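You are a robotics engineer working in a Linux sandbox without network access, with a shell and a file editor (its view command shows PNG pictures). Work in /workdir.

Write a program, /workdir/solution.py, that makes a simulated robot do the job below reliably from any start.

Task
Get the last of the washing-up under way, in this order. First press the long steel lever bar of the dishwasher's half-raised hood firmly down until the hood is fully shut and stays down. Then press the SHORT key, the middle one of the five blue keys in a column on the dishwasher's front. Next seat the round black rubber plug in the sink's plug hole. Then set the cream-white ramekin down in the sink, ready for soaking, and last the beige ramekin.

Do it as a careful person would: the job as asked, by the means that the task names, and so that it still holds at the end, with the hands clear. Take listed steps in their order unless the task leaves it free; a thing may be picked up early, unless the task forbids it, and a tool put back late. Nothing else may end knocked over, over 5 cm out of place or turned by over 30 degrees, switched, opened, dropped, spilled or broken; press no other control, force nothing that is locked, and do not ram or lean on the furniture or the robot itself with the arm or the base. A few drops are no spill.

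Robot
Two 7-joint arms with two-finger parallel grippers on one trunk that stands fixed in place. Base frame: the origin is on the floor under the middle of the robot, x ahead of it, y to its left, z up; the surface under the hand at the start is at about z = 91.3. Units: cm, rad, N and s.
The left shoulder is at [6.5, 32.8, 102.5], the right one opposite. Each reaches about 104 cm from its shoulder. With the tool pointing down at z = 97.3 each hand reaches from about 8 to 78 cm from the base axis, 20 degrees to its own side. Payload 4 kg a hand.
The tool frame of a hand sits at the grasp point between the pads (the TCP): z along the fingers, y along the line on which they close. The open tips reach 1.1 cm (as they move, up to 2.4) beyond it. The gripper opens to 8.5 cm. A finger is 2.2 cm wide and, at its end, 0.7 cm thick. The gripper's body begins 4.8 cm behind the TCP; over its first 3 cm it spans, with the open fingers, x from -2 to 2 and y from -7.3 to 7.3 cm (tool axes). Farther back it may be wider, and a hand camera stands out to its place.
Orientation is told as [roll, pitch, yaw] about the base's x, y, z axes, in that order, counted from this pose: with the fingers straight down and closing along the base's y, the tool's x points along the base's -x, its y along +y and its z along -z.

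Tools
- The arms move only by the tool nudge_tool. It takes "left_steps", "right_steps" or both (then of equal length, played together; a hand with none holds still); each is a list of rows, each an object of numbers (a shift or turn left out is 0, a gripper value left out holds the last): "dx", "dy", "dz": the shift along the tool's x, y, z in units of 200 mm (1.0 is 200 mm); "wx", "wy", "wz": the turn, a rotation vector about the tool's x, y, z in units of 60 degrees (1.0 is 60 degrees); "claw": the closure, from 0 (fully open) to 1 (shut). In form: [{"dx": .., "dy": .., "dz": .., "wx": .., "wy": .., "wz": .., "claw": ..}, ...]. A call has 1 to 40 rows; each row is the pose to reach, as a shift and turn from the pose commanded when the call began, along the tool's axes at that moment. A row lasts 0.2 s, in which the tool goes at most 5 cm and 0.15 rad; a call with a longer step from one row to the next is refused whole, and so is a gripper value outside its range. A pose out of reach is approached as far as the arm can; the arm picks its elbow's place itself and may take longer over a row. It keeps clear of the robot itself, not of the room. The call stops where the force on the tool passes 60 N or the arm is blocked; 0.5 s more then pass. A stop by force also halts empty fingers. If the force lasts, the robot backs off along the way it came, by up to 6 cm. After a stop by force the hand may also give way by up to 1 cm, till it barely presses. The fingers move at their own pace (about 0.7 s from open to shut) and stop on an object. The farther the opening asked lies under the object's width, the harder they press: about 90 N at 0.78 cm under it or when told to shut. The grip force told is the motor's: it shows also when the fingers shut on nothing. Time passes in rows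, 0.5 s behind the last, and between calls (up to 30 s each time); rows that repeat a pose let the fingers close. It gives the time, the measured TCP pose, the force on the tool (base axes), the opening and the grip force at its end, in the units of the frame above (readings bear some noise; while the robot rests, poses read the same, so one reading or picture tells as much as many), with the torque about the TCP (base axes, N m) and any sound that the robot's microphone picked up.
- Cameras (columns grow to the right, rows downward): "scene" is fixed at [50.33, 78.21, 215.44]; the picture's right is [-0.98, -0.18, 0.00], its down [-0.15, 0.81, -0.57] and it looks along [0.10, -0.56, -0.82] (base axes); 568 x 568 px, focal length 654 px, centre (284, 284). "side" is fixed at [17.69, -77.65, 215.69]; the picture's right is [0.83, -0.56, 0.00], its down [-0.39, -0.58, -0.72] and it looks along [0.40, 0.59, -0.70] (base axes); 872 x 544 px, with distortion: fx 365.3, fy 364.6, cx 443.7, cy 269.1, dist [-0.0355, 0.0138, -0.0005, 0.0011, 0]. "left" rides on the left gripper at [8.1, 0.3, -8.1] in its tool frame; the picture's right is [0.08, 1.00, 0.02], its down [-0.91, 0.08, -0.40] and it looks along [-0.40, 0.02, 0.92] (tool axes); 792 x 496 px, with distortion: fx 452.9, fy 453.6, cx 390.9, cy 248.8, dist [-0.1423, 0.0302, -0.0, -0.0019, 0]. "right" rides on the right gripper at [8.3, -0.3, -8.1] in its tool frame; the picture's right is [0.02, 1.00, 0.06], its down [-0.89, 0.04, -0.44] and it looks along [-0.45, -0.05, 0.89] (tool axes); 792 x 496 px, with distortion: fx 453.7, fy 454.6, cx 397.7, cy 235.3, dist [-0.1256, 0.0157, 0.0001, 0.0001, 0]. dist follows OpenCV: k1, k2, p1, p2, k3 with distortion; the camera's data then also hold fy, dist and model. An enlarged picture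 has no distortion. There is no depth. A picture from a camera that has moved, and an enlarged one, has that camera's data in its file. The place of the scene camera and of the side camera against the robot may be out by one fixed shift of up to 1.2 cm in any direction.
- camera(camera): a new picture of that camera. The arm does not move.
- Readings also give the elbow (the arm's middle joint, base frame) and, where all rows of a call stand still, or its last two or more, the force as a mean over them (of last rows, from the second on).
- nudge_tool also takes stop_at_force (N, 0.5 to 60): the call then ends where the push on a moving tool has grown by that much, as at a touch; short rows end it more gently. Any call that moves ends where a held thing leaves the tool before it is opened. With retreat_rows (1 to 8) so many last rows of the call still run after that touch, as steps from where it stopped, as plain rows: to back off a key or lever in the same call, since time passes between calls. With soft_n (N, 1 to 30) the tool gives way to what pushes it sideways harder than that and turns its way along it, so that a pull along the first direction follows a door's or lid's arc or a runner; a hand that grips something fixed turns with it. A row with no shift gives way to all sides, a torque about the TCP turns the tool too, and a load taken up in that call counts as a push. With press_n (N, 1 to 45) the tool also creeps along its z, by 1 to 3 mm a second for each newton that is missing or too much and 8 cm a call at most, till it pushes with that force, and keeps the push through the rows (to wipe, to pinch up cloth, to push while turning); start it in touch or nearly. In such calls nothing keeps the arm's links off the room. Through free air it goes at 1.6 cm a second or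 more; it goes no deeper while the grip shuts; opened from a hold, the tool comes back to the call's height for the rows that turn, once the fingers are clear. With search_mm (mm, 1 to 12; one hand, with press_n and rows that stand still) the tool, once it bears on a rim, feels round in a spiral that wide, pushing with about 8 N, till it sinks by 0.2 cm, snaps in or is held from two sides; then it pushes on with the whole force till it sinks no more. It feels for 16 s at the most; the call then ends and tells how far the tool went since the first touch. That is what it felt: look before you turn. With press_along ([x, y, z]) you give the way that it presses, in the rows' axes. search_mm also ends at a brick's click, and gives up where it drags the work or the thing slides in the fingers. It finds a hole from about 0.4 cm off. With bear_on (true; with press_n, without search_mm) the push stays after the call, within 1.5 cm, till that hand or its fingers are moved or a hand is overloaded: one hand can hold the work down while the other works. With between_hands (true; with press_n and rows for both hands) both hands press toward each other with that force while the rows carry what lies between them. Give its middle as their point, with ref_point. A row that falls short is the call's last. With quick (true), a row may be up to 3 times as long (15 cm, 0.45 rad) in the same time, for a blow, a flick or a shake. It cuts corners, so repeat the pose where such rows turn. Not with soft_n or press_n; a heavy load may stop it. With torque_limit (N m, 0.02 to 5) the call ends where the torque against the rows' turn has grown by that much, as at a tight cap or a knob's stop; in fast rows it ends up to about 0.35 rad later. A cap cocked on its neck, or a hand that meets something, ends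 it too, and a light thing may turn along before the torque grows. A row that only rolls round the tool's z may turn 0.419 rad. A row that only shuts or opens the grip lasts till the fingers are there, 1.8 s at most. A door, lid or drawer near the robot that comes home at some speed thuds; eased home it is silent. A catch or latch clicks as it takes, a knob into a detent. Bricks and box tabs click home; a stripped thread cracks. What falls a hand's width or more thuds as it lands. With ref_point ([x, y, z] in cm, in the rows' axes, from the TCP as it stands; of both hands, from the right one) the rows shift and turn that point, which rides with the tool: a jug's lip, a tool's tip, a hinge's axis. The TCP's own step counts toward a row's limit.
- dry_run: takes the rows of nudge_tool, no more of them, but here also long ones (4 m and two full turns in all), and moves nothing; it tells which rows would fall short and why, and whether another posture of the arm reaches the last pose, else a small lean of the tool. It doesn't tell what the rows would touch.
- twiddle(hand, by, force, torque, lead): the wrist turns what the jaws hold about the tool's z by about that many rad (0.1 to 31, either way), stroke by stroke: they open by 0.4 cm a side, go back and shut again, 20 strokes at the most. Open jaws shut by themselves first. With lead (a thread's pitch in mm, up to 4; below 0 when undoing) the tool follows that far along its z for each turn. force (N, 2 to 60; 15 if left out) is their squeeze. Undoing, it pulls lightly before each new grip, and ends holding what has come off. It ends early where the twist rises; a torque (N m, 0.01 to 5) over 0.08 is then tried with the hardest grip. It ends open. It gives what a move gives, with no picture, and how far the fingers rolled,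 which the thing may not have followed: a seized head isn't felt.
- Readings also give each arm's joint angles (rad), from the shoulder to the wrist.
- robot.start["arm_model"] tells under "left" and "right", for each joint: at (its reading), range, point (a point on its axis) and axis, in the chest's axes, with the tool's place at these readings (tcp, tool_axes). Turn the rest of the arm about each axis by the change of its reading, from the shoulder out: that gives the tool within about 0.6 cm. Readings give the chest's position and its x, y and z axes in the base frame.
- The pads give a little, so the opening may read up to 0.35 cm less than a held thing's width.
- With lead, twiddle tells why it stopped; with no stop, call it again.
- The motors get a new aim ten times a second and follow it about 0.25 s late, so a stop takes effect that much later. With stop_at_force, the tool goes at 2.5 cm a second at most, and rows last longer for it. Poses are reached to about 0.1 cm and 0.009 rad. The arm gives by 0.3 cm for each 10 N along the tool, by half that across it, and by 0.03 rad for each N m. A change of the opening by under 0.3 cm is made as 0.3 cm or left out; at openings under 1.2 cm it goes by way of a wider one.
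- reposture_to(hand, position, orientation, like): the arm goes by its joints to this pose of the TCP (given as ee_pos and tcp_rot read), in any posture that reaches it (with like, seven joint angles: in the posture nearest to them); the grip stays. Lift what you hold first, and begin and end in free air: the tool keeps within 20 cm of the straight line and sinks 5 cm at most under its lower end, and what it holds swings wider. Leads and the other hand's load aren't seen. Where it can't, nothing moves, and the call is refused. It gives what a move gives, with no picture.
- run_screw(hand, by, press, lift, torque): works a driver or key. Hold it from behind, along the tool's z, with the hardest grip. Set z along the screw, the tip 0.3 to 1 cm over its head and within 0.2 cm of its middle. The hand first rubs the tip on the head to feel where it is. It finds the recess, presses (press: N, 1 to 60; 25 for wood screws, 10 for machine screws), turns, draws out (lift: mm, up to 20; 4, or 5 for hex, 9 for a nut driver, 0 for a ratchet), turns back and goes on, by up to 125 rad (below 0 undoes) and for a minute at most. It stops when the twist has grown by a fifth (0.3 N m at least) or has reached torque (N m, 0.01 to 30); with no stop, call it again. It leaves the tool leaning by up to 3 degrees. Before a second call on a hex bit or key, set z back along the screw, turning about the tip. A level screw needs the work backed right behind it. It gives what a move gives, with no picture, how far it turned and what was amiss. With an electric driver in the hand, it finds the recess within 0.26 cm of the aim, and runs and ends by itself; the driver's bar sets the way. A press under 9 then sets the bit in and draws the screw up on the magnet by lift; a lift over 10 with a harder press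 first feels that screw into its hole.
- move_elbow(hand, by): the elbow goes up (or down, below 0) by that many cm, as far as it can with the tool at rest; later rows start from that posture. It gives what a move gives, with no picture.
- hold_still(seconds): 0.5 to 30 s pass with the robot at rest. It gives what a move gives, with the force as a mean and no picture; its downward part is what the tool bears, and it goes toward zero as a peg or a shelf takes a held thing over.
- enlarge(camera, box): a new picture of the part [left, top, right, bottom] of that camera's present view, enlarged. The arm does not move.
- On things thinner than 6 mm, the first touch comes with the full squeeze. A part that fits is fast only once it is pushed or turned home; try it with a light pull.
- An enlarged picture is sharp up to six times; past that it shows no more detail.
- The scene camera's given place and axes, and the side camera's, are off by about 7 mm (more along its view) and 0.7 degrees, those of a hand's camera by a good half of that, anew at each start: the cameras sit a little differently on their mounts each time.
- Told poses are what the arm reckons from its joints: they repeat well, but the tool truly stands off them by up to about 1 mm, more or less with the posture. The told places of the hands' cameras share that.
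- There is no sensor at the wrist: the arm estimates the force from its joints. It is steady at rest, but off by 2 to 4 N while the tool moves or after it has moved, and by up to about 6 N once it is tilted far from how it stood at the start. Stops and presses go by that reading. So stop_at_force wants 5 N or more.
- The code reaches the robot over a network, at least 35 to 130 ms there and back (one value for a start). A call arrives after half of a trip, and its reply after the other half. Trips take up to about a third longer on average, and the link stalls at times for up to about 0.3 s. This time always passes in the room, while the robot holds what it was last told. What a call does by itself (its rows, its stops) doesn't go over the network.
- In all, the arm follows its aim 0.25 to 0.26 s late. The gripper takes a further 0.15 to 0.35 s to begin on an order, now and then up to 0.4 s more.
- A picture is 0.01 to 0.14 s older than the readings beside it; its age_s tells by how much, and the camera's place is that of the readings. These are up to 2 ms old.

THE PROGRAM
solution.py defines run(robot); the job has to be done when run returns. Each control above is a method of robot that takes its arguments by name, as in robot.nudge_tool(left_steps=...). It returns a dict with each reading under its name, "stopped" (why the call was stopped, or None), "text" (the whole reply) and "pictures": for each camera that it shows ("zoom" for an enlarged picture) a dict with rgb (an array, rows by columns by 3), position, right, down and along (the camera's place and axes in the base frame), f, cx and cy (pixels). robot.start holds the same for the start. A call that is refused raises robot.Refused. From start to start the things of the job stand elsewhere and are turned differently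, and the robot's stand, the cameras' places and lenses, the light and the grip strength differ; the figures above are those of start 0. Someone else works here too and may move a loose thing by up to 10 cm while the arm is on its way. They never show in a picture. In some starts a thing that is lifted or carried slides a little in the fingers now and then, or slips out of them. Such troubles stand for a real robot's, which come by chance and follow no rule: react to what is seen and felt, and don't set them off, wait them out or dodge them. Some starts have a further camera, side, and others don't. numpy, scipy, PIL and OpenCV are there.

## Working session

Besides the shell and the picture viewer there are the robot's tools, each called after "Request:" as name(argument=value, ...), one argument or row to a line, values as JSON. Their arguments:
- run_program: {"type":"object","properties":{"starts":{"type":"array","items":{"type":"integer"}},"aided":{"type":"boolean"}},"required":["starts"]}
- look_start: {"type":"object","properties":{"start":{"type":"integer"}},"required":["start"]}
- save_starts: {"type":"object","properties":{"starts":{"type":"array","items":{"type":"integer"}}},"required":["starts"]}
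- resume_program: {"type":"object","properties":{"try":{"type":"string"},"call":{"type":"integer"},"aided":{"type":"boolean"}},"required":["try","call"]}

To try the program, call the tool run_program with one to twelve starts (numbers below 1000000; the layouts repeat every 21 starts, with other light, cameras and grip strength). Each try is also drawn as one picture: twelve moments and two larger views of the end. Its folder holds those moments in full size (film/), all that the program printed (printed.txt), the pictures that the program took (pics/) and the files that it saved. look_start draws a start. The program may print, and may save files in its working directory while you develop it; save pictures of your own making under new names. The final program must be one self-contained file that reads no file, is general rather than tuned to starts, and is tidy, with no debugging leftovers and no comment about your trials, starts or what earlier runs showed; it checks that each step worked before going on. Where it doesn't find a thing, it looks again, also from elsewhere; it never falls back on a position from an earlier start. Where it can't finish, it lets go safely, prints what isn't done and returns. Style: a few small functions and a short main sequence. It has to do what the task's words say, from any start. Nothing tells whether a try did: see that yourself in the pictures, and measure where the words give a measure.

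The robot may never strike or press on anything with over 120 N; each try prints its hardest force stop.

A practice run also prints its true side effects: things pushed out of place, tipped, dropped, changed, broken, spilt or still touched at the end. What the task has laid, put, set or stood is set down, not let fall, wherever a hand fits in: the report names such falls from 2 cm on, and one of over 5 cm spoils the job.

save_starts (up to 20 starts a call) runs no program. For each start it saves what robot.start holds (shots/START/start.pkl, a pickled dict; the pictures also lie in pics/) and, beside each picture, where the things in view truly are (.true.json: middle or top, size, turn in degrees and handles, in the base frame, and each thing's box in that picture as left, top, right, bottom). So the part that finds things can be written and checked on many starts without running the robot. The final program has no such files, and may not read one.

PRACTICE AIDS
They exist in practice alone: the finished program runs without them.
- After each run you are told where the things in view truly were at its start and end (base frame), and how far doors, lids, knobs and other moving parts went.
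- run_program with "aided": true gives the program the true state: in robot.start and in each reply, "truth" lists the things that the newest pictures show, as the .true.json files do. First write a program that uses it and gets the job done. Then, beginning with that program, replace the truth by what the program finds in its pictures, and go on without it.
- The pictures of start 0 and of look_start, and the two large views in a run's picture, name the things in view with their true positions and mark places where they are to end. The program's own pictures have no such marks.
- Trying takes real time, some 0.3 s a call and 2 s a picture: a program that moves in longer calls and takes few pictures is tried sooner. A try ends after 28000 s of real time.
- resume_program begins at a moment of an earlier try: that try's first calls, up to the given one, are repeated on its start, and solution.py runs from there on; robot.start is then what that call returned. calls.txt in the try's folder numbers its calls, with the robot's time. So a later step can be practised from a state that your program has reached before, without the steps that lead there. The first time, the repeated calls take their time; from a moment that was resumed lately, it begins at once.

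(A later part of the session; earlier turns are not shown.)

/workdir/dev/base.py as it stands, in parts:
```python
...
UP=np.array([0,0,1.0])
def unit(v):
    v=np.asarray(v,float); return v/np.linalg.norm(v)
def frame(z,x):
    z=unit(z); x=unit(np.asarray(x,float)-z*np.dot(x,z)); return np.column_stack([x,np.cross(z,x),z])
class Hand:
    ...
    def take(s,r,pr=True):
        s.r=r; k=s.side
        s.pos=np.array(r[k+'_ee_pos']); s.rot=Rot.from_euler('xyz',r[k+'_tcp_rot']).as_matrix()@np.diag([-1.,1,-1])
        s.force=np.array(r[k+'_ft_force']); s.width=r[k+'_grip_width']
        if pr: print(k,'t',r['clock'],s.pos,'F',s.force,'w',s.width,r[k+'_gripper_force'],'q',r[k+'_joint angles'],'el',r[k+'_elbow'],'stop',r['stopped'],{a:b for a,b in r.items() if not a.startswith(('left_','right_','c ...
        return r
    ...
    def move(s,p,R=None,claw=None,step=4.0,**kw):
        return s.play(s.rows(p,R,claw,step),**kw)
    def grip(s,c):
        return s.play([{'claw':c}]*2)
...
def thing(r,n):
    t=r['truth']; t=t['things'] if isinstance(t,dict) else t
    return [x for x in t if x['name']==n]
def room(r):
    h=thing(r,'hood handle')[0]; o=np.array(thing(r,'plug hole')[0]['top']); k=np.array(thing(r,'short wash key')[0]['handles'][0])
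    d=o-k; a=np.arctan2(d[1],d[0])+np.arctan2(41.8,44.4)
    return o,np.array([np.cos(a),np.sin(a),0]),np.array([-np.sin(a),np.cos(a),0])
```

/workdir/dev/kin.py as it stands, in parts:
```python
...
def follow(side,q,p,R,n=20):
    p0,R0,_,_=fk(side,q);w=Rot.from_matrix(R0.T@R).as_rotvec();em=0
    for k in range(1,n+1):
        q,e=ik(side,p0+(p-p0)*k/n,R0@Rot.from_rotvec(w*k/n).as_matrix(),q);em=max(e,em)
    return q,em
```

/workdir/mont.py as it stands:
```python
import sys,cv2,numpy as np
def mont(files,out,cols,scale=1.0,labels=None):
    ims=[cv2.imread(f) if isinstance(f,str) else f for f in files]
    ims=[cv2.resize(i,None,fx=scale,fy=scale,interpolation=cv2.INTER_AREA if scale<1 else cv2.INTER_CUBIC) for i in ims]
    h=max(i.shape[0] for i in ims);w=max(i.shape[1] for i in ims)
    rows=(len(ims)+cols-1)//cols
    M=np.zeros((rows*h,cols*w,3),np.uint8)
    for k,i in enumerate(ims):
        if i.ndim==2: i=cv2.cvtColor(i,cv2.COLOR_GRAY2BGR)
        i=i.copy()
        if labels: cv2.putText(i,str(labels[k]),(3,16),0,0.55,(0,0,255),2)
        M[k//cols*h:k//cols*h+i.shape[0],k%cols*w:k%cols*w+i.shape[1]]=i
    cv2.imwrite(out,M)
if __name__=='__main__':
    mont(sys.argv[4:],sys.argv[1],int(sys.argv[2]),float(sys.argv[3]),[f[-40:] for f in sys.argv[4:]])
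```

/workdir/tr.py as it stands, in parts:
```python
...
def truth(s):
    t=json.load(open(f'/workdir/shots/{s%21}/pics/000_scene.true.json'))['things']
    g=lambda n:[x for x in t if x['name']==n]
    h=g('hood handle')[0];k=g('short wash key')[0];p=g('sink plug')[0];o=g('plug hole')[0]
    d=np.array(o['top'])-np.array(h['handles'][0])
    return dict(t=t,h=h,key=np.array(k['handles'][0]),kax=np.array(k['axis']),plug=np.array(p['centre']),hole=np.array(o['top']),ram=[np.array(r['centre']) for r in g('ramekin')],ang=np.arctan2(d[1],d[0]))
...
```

View /workdir/v/a.png

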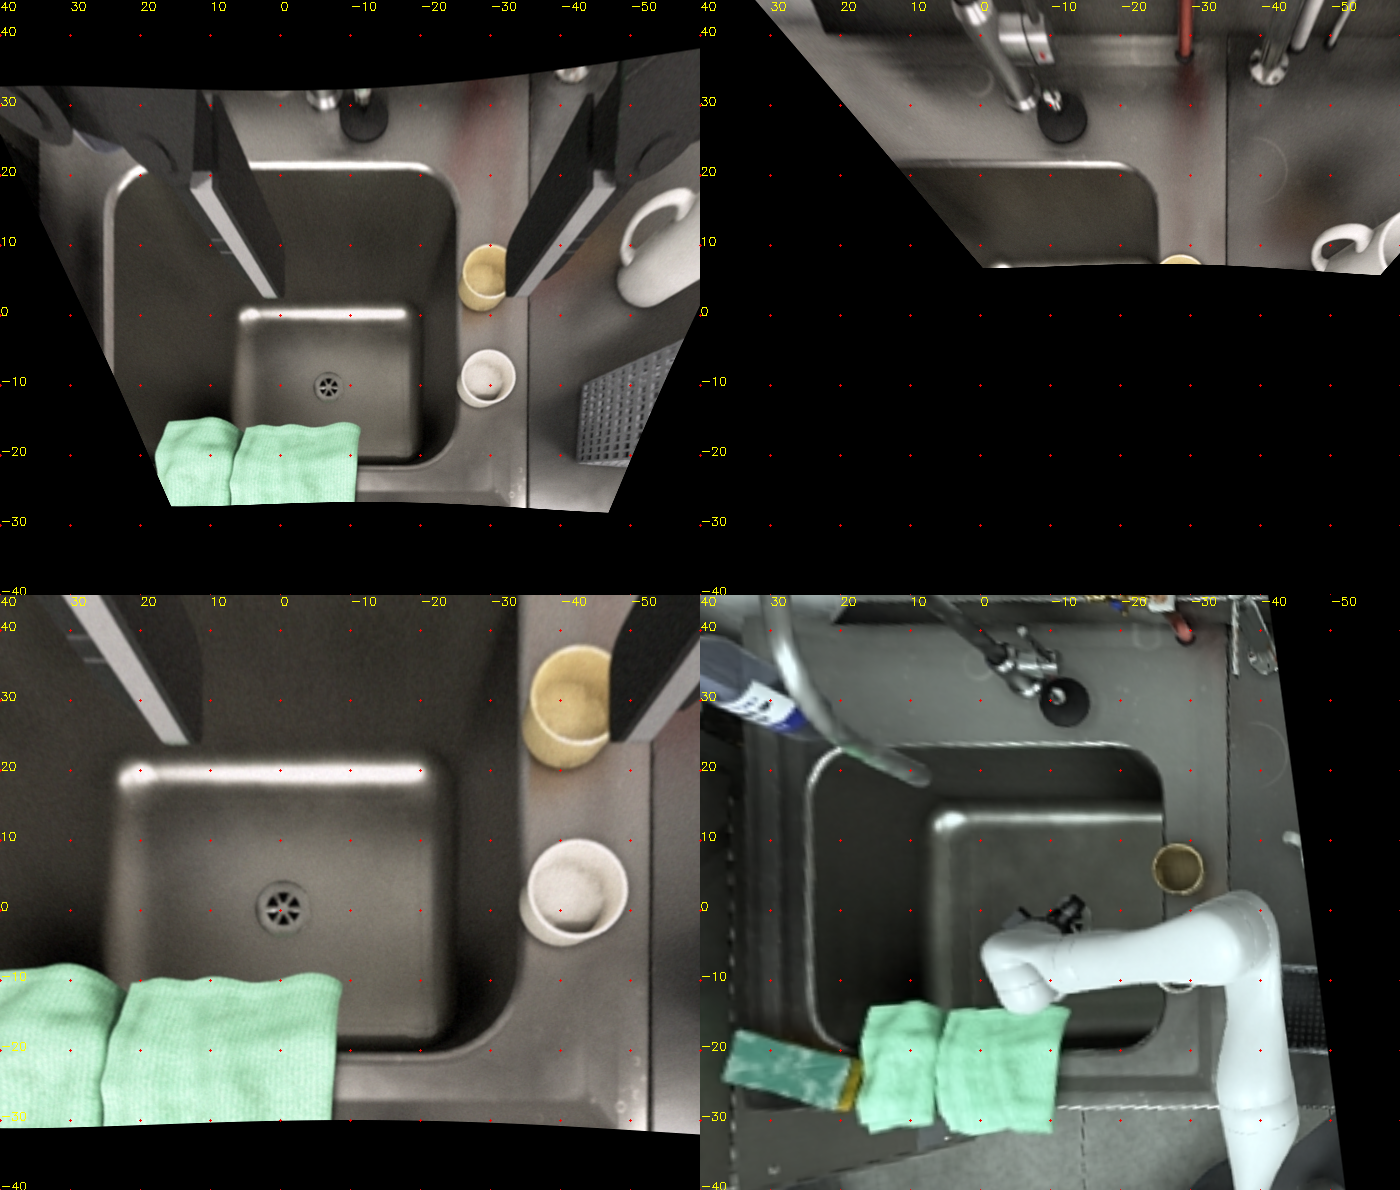

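View /workdir/v/b.png

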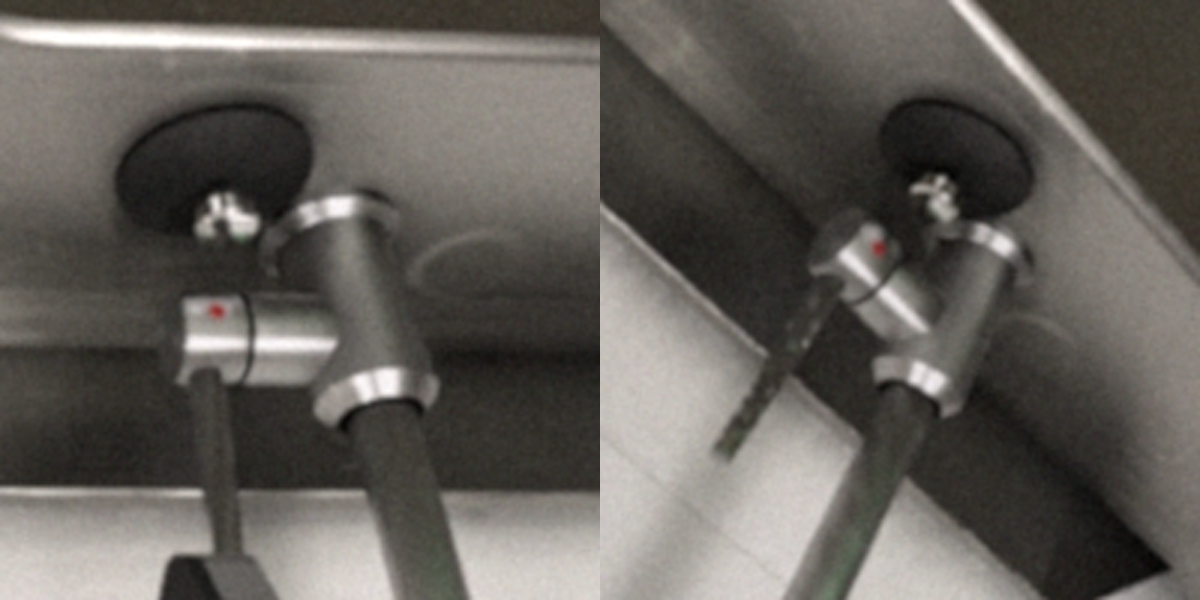

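```bash
cd /workdir; cat > dev/t1.py <<'E'
import sys;sys.path[:0]=['/workdir','/workdir/dev']
from base import *;from kin import *;from tr import truth
def att(az,tilt,roll=0): return Rot.from_euler('zyz',[roll,-tilt,az],degrees=True).as_matrix()@np.diag([-1.,1,-1])
Q={}
for s in range(21):
    T=truth(s);u=unit(T['kax']);v=np.cross(UP,u);k=T['key'];a=np.degrees(np.arctan2(u[1],u[0]))
    q=M['left']['at'];rv=lambda d:Rot.from_rotvec(v*np.radians(d)).as_matrix()
    B=rv(12)@frame(u+.45*v,v)
    for name,p,R in (('look0',np.array([38,42,92]),att(a+10,40)),('look',k-14*u+3*UP,att(a+10,50)),('mid',k-32*u+0*v+45*UP,B),('hi',k-30*u+0*v+84*UP,B),('bar',k-15*u+8*v+84*UP,B),('d1',k-13*u+8*v+63*UP,rv(-15)@B),('down',k-5*u+8*v+42*UP,rv(-30)@B),('back',k-20*u+2*v+38*UP,rv(-30)@B),('pre',k-24*u+10*UP,att(a+10,50)),('key',k-2*u+1*UP,att(a+10,50))):
        q,e=follow('left',q,p,R,8);P=fk('left',q)[2];Q.setdefault(name,[]).append(np.r_[q,e,(P[3]-k)@np.array([u,v,UP]).T,(P[5]-k)@np.array([u,v,UP]).T])
for n,x in Q.items(): print(n,np.min(x,0),'\n    ',np.max(x,0))
E
python3 dev/t1.py
python3 - <<'E'
s=open('dev/base.py').read()
s=s.replace("if not a.startswith(('left_','right_','chest'))","if not a.startswith(('left_','right_','chest','left joints','right joints'))").replace(", list(r.get('pictures',{})))",")").replace("'stop',r['stopped']","'stop',(r['stopped'] or '')[:70]")
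s+='''def att(az,tilt,roll=0): return Rot.from_euler('zyz',[roll,-tilt,az],degrees=True).as_matrix()@np.diag([-1.,1,-1])
'''
open('dev/base.py','w').write(s)
E
cat > dev/e2.py <<'E'
def run(robot):
    L=Hand(robot,'left');R=Hand(robot,'right')
    o,u,v=room(robot.start); P=lambda a,b,c:o+a*u+b*v+c*UP
    a=np.degrees(np.arctan2(u[1],u[0]));k=P(-44.4,41.8,6.7)
    inv=lambda p:np.array([u,v,UP])@(np.array(p)-o)
    rv=lambda d:Rot.from_rotvec(v*np.radians(d)).as_matrix()
    B=rv(12)@frame(u+.45*v,v)
    L.move([38,42,92],att(a+10,40));robot.camera(camera='left')
    L.move(k-32*u+45*UP,B)
    bar=P(-59.5,50,90.8)
    L.move(bar-12*B[:,2],B);L.move(bar-.5*B[:,2],B,stop_at_force=15);L.grip(1)
    for i in range(6):
        d=-UP if i==0 else unit(L.pos-last)
        last=L.pos
        r=L.move(L.pos+d*10,step=.3,soft_n=8,stop_at_force=45)
        if r['stopped']:break
    L.grip(0)
    L.move(L.pos-15*L.rot[:,2])
    A=att(a+10,50);tip=A@[-1.1,0,2.3]
    L.move(k-24*u+10*UP,A,claw=1)
    L.move(k-tip-6*u,A);robot.camera(camera='left')
    L.move(k-tip-1.5*u,A)
    r=L.move(k-tip+1.5*u,step=.15,stop_at_force=6);print(inv(L.pos+tip),thing(r,'short wash key'))
    r=L.move(k-tip+1.5*u,step=.1,stop_at_force=15);print(inv(L.pos+tip),thing(r,'short wash key'))
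    L.move(k-tip-6*u,A);robot.camera(camera='left');L.take(robot.hold_still(seconds=3));robot.camera(camera='left')
    L.move(k-24*u+10*UP,A)
    pl=lambda r:print('plug',inv(thing(r,'sink plug')[0]['centre']),thing(r,'sink plug')[0]['tilt'],'tcp',inv(R.pos))
    R.move(P(0,-20,48),att(a,20))
    R.move(P(22,-16,38),att(a,35));robot.camera(camera='right')
    R.move(P(24,-22,38),att(a+45,35));robot.camera(camera='right')
    A=att(a+45,33);d=unit(u+v);tip=A@[1.1,0,2.3];c=P(31.8,-13,28.9)
    R.move(c-3*d+2*UP-tip-5*A[:,2],A,claw=1)
    R.move(c-3*d+1*UP-tip,A,stop_at_force=6);robot.camera(camera='right')
    pl(R.move(R.pos-2*UP,step=.15,stop_at_force=7))
    pl(R.move(R.pos-3*d,step=.2,press_n=6,press_along=list(map(float,R.rot.T@-UP))))
    pl(R.move(R.pos-8*A[:,2]));robot.camera(camera='right')
E
cat dev/base.py dev/e2.py > solution.py
```

```text
look0 [  1.42  -1.67   0.89   2.34   1.19   1.15   2.79   0.   -87.4  -14.85  30.42 -60.03 -16.21  45.7 ] 
     [  1.53  -1.46   1.02   2.47   1.29   1.42   3.05   0.   -68.36  -0.65  38.77 -38.48  -0.48  47.61]
look [  1.3   -2.2    1.48   2.03   1.93   0.56   2.7    0.   -68.29  -8.26   8.96 -37.36  -4.11  22.89] 
     [  2.05  -1.74   1.85   2.47   2.41   1.22   3.05   0.04 -64.43   3.7   26.66 -37.35  -4.1   22.9 ]
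mid [  0.36  -1.16   1.     2.14   2.59  -0.7    3.05   0.   -88.02 -40.8   51.5  -59.62 -12.7   50.88] 
     [  1.17  -1.     1.35   2.53   2.87   0.01   3.05   0.5  -73.7  -24.98  56.41 -59.61 -12.68  50.9 ]
hi [  0.34  -0.59   0.58   1.01   2.54  -1.35   2.36   0.   -68.54 -37.61  69.23 -57.6  -12.72  89.87] 
     [  0.96  -0.37   1.23   1.3    2.7   -1.02   2.43   0.   -59.07 -36.29  73.73 -57.59 -12.71  89.87]
bar [  0.48  -0.42   0.66   0.83   1.89  -1.22   2.28   0.   -57.93 -31.69  71.85 -42.6   -4.71  89.87] 
     [  1.91   0.12   1.9    1.22   2.86  -0.88   2.56   0.   -46.33 -27.02  75.86 -42.6   -4.7   89.88]
d1 [  0.99  -0.93   0.97   1.8    2.35  -0.12   2.88   0.   -72.62 -20.42  58.85 -41.19  -4.7   61.53] 
     [  1.83  -0.87   1.33   2.15   2.68   0.4    3.05   0.   -68.28  -5.08  60.67 -41.19  -4.7   61.53]
down [  1.68  -1.88   1.32   2.04   3.05   0.45   3.05   0.29 -61.33  -4.45  22.1  -32.39  -6.08  33.19] 
     [  2.31  -1.81   1.4    2.53   3.05   1.1    3.05   0.47 -55.38  13.12  23.86 -31.47  -4.29  33.53]
back [  0.9   -2.2    1.46   2.35   3.05   0.14   1.06   0.28 -76.14 -20.15   8.49 -48.27 -27.56   9.15] 
     [  3.05  -1.92   3.05   2.53   3.05   2.04   3.05   2.62 -29.52  -0.32  19.17 -45.21  -7.05  29.55]
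pre [  1.2   -1.74   1.6    2.13   1.84  -0.27   1.85   0.   -78.7  -12.63  25.9  -47.36  -4.12  29.59] 
     [  1.8   -1.06   2.35   2.53   2.87   0.84   2.89   1.01 -65.53   5.45  54.09 -47.16  -2.87  29.9 ]
key [  1.79  -1.99   1.61   1.83   2.25   0.46   1.75   0.   -56.2   -0.38  15.92 -25.35  -4.11  20.9 ] 
     [  2.46  -1.63   2.05   2.36   2.84   0.95   2.57   0.   -48.49  14.46  31.3  -25.34  -4.11  20.9 ]
```

Request:
run_program(
  starts=[10],
  aided=true,
)

```text
start 10: the program ran to its end; ended at 65 s after 37 calls; force stops 0; side effects: none; picture: runs/004_start10/film.png
truly, at the start (base frame, cm): hood handle middle [92.3, 41.6, 151.6], turned to 30.0 degrees (shut 0.0, open 60.0); short wash key middle [60.9, 31.5, 68.6], slid to -0.0 (shut 0.0, open 0.2); sink plug middle [80.6, -60.0, 92.2], turned -3.0 degrees; plug hole top [65.7, -29.1, 61.9], turned -132.0 degrees; ramekin middle [42.3, -46.0, 92.3], turned -134.0 degrees; sink top [65.7, -29.1, 61.9], turned -132.0 degrees; ramekin middle [51.4, -54.2, 92.3], turned -132.0 degrees; microfibre cloth middle [46.1, -14.5, 91.7], its own corners [[45.0, -2.6, 89.7], [44.6, -3.4, 91.4], [57.8, -13.9, 89.2], [56.6, -13.0, 87.7]], 46% lying open; lid middle [19.7, -58.1, 103.9], turned -59.0 degrees; stain powder tub middle [19.7, -58.1, 97.8], turned -59.0 degrees; microfibre cloth middle [56.1, -4.4, 91.5], its own corners [[52.0, 5.3, 90.9], [53.1, 4.3, 93.2], [65.7, -6.2, 89.8], [63.8, -2.9, 87.2]], 48% lying open; scouring sponge middle [64.8, 6.0, 93.1]
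truly, at the end (base frame, cm): hood handle middle [92.3, 41.6, 151.6], turned to 30.0 degrees (shut 0.0, open 60.0); short wash key middle [60.9, 31.5, 68.6], slid to -0.0 (shut 0.0, open 0.2); sink plug middle [80.6, -60.0, 92.2], turned -3.0 degrees; plug hole top [65.7, -29.1, 61.9], turned -132.0 degrees; ramekin middle [42.3, -46.0, 92.3], turned -134.0 degrees; sink top [65.7, -29.1, 61.9], turned -132.0 degrees; ramekin middle [51.4, -54.2, 92.3], turned -132.0 degrees; tap lever middle [80.9, -58.9, 97.7], turned to -0.0 degrees (shut 0.0, open 40.0); stopcock stop tap middle [68.7, -70.5, 118.5], turned to 85.0 degrees (shut 0.0, open 85.0); soap pump middle [62.6, -80.6, 111.0], slid to -0.0 (shut 0.0, open 1.3); drain key middle [60.9, 31.5, 73.8], slid to -0.0 (shut 0.0, open 0.2); long wash key middle [60.9, 31.5, 71.2], slid to -0.0 (shut 0.0, open 0.2); rinse key middle [60.9, 31.5, 66.0], slid to -0.0 (shut 0.0, open 0.2); power key middle [60.9, 31.5, 63.2], slid to -0.0 (shut 0.0, open 0.2); spray tap spout middle [78.7, -48.8, 127.0], turned to 0.0 degrees (shut 0.0, open 60.0); washing-up liquid bottle middle [101.0, -29.1, 102.6], turned -150.0 degrees
truly, parts that move: hood handle turns from 0 (shut) to 60 (open) degrees: 30 at the start, 30 to 30 on the way, 30 at the end; short wash key slides from 0 (shut) to 2 (open) mm: -0 at the start, -0 to -0 on the way, -0 at the end; drain key slides from 0 (shut) to 2 (open) mm: -0 at the start, -0 to -0 on the way, -0 at the end; long wash key slides from 0 (shut) to 2 (open) mm: -0 at the start, -0 to -0 on the way, -0 at the end; rinse key slides from 0 (shut) to 2 (open) mm: -0 at the start, -0 to -0 on the way, -0 at the end; power key slides from 0 (shut) to 2 (open) mm: -0 at the start,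 -0 to -0 on the way, -0 at the end; spray tap spout turns from 0 (shut) to 60 (open) degrees: 0 at the start, 0 to 0 on the way, 0 at the end; stopcock stop tap turns from 0 (shut) to 85 (open) degrees: 85 at the start, 85 to 85 on the way, 85 at the end
-62.72  38.65  22.94] [{'name': 'short wash key', 'centre': [60.9, 31.5, 68.6], 'handles': [[60.8, 31.6, 68.6]], 'moves': 'slides', 'axis': [0.74, -0.67, 0.0], 'now': -0.0, 'shut_open': [0.0, 0.2]}]
left t 40.0 [54.15 37.06 69.24] F [-1.2  1.4  0.8] w 0.0 35.7 q [1.759, -1.726, 2.018, 2.208, 2.508, 0.546, 2.438] el [15.19, 73.6, 96.61] stop  {}
left t 43.7 [54.15 37.05 69.23] F [-1.3  1.5  0.9] w 0.0 36.3 q [1.759, -1.726, 2.018, 2.208, 2.508, 0.546, 2.438] el [15.19, 73.6, 96.61] stop  {}
left t 46.2 [43.04 47.77 78.42] F [-1.   2.   0.3] w 0.0 36.0 q [1.44, -1.164, 2.248, 2.295, 2.3, -0.086, 2.571] el [2.59, 71.31, 119.61] stop  {}
right t 48.2 [ 52.31 -43.98 109.85] F [-2.4 -1.6 -3. ] w 8.52 0.0 q [2.049, -0.621, 1.485, 1.571, 0.951, 1.522, 1.859] el [18.0, -53.69, 137.1] stop  {}
right t 50.4 [ 71.18 -55.71  99.98] F [-0.4 -2.3 -1.7] w 8.52 0.0 q [2.313, -0.929, 1.857, 1.377, 1.471, 1.244, 1.857] el [29.51, -56.69, 128.21] stop  {}
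right t 52.5 [ 68.81 -61.48  99.95] F [-0.6  0.9 -1.1] w 8.52 0.0 q [1.932, -1.155, 1.506, 1.349, 1.258, 1.108, 3.002] el [20.6, -68.4, 120.11] stop  {}
right t 54.2 [ 74.49 -60.45  99.46] F [-1.2 -0.8 -1.8] w 0.0 35.7 q [2.122, -1.175, 1.564, 1.108, 1.258, 1.18, 3.06] el [27.22, -65.29, 119.3] stop  {}
right t 57.1 [ 77.28 -60.22  94.7 ] F [-0.9 -1.1 -1.7] w 0.0 36.2 q [2.175, -1.248, 1.614, 1.079, 1.314, 1.11, 3.063] el [29.5, -64.99, 116.4] stop  {'the right upper arm leant on something, up to 19 N': ''}
right t 60.2 [ 77.34 -60.3   94.42] F [-1.5 -1.4 -1.6] w 0.0 36.3 q [2.169, -1.251, 1.616, 1.089, 1.321, 1.096, 3.06] el [29.4, -65.19, 116.31] stop stopped in row 12 (right hand): the force on the tool changed by as mu {'the right upper arm leant on something, up to 28 N': '', 'stopped in row 12 (right hand)': "the force on the tool changed by as much as was asked; the commanded pose now lies on the row's line, as far along as the tool got"}
plug [ 31.77 -12.93  30.3 ] 0 tcp [ 29.56 -15.34  32.52]
right t 63.8 [ 74.76 -60.09  93.39] F [ 4.6 -2.   6.6] w 0.0 36.0 q [2.084, -1.248, 1.616, 1.244, 1.347, 1.038, 2.986] el [26.59, -66.99, 116.4] stop  {'the right upper arm leant on something, up to 28 N': ''}
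plug [ 31.77 -12.93  30.3 ] 0 tcp [ 27.5  -16.91  31.49]
right t 65.0 [ 70.08 -60.61  98.99] F [-1.  -1.3 -0.4] w 0.0 36.6 q [1.991, -1.155, 1.539, 1.304, 1.26, 1.131, 2.993] el [22.62, -67.42, 120.1] stop  {'the right upper arm leant on something, up to 18 N': ''}
plug [ 31.77 -12.93  30.3 ] 0 tcp [ 24.38 -20.44  37.09]
```

```bash
cd /workdir; head -26 runs/004_start10/printed.txt | cut -c1-250 | sed -n '1,8p;12,26p'; python3 mont.py v/a.png 2 1 $(ls runs/004_start10/pics/*right.png | tail -n +2); ls runs/004_start10/film
```

```text
left t 2.0 [38.   41.98 92.06] F [-0.7  1.8  2.1] w 8.52 0.0 q [1.433, -1.517, 0.997, 2.435, 1.258, 1.204, 2.873] el [1.09, 74.71, 105.29] stop  {}
left t 4.2 [37.63 45.89 99.96] F [-0.4  1.9 -0.3] w 8.52 0.1 q [1.901, -1.749, 0.08, 2.445, 1.204, 2.047, 3.063] el [19.89, 72.0, 95.08] stop  {'left hand out of reach, approached as far as the arm can': 'row 5 (row 5: joint 6, 7 at its end (1 is at 
left t 5.0 [ 37.74  45.86 101.09] F [-1.6  2.   1.5] w 8.52 0.0 q [1.901, -1.712, 0.08, 2.435, 1.206, 2.04, 3.058] el [20.0, 72.21, 96.6] stop  {'left hand out of reach, approached as far as the arm can': 'row 1 (row 1: joint 6, 7 at its end (1 is at
left t 6.0 [ 37.93  45.77 102.03] F [-0.9  2.8  0.7] w 8.52 0.0 q [1.904, -1.688, 0.08, 2.423, 1.21, 2.037, 3.063] el [20.19, 72.3, 97.61] stop  {'left hand out of reach, approached as far as the arm can': 'row 1 (row 1: joint 6, 7 at its end (1 is a
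left t 8.0 [ 37.93  45.77 102.02] F [-0.9  2.8  0.8] w 0.0 36.4 q [1.904, -1.688, 0.08, 2.423, 1.21, 2.037, 3.063] el [20.19, 72.3, 97.61] stop  {}
left t 10.0 [ 37.89  45.65 100.11] F [-0.8  1.8  0.1] w 0.0 36.4 q [1.904, -1.738, 0.084, 2.466, 1.218, 2.039, 3.07] el [20.11, 71.99, 95.5] stop  {'left hand out of reach, approached as far as the arm can': 'row 7 (row 7: joint 6, 7 at its end (1 is
left t 11.6 [37.89 45.39 98.79] F [-0.2  2.9  0.8] w 0.0 35.8 q [1.906, -1.77, 0.089, 2.498, 1.225, 2.04, 3.068] el [20.1, 71.81, 94.2] stop  {'left hand out of reach, approached as far as the arm can': 'row 5 (row 5: joint 4, 6, 7 at its end (1 is a
left t 13.4 [37.85 45.02 97.3 ] F [-1.6  3.2  0.4] w 0.0 35.9 q [1.909, -1.803, 0.101, 2.527, 1.232, 2.04, 3.063] el [20.1, 71.4, 92.79] stop  {'left hand out of reach, approached as far as the arm can': 'row 6 (row 6: joint 4, 6, 7 at its end (1 is 
left t 24.5 [ 36.56  45.03 107.23] F [-1.6  3.1  0.3] w 8.52 0.1 q [1.859, -1.531, 0.065, 2.33, 1.136, 1.986, 3.012] el [18.49, 73.2, 104.2] stop  {}
left t 25.9 [ 25.76  47.67 115.78] F [-1.2  2.4  0.1] w 8.52 0.1 q [1.613, -1.356, -0.171, 2.066, 0.85, 2.049, 3.063] el [8.29, 74.09, 111.28] stop  {'left hand out of reach, approached as far as the arm can': 'row 4 (row 4: joint 6, 7 at its end (1 
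left t 28.1 [36.93 47.57 91.7 ] F [-0.4  3.2 -0.2] w 0.0 36.2 q [1.803, -2.072, 0.185, 2.412, 1.272, 2.049, 3.065] el [15.01, 68.78, 82.41] stop  {'left hand out of reach, approached as far as the arm can': 'row 8 (row 8: joint 6, 7 at its end (1 is 
left t 28.9 [38.41 46.45 89.73] F [-0.5  1.8  1. ] w 0.0 36.3 q [1.847, -2.128, 0.225, 2.438, 1.356, 2.053, 3.063] el [16.31, 67.3, 80.42] stop  {'left hand out of reach, approached as far as the arm can': 'row 1 (row 1: joint 6, 7 at its end (1 is a
left t 30.0 [40.2  45.08 87.95] F [0.1 2.9 0.8] w 0.0 36.4 q [1.901, -2.183, 0.271, 2.463, 1.456, 2.051, 3.06] el [17.7, 65.49, 78.39] stop  {'left hand out of reach, approached as far as the arm can': 'row 1 (row 1: joint 2, 6, 7 at its end (1 is at
left t 31.4 [41.13 44.41 87.14] F [-0.6  2.1  0.6] w 0.0 36.3 q [1.908, -2.199, 0.328, 2.477, 1.517, 2.026, 3.061] el [17.9, 64.99, 77.9] stop  {'left hand out of reach, approached as far as the arm can': 'row 3 (row 3: joint 2, 6, 7 at its end (1 is
[-65.09  38.48  24.6 ] [{'name': 'short wash key', 'centre': [60.9, 31.5, 68.6], 'handles': [[60.8, 31.6, 68.6]], 'moves': 'slides', 'axis': [0.74, -0.67, 0.0], 'now': -0.0, 'shut_open': [0.0, 0.2]}]
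left t 33.4 [43.   42.94 85.48] F [-1.3  2.2 -0.3] w 0.0 36.5 q [1.833, -2.201, 0.571, 2.499, 1.649, 1.868, 3.061] el [15.49, 65.91, 78.0] stop  {'left hand out of reach, approached as far as the arm can': 'row 5 (row 5: joint 2, 4, 7 at its end (1 i
[-62.72  38.65  22.94] [{'name': 'short wash key', 'centre': [60.9, 31.5, 68.6], 'handles': [[60.8, 31.6, 68.6]], 'moves': 'slides', 'axis': [0.74, -0.67, 0.0], 'now': -0.0, 'shut_open': [0.0, 0.2]}]
left t 40.0 [54.15 37.06 69.24] F [-1.2  1.4  0.8] w 0.0 35.7 q [1.759, -1.726, 2.018, 2.208, 2.508, 0.546, 2.438] el [15.19, 73.6, 96.61] stop  {}
left t 43.7 [54.15 37.05 69.23] F [-1.3  1.5  0.9] w 0.0 36.3 q [1.759, -1.726, 2.018, 2.208, 2.508, 0.546, 2.438] el [15.19, 73.6, 96.61] stop  {}
left t 46.2 [43.04 47.77 78.42] F [-1.   2.   0.3] w 0.0 36.0 q [1.44, -1.164, 2.248, 2.295, 2.3, -0.086, 2.571] el [2.59, 71.31, 119.61] stop  {}
right t 48.2 [ 52.31 -43.98 109.85] F [-2.4 -1.6 -3. ] w 8.52 0.0 q [2.049, -0.621, 1.485, 1.571, 0.951, 1.522, 1.859] el [18.0, -53.69, 137.1] stop  {}
right t 50.4 [ 71.18 -55.71  99.98] F [-0.4 -2.3 -1.7] w 8.52 0.0 q [2.313, -0.929, 1.857, 1.377, 1.471, 1.244, 1.857] el [29.51, -56.69, 128.21] stop  {}
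right t 52.5 [ 68.81 -61.48  99.95] F [-0.6  0.9 -1.1] w 8.52 0.0 q [1.932, -1.155, 1.506, 1.349, 1.258, 1.108, 3.002] el [20.6, -68.4, 120.11] stop  {}
00_0s.png
01_6s.png
02_12s.png
03_22s.png
04_28s.png
05_33s.png
06_33s.png
07_40s.png
08_46s.png
09_53s.png
10_60s.png
11_65s.png
```

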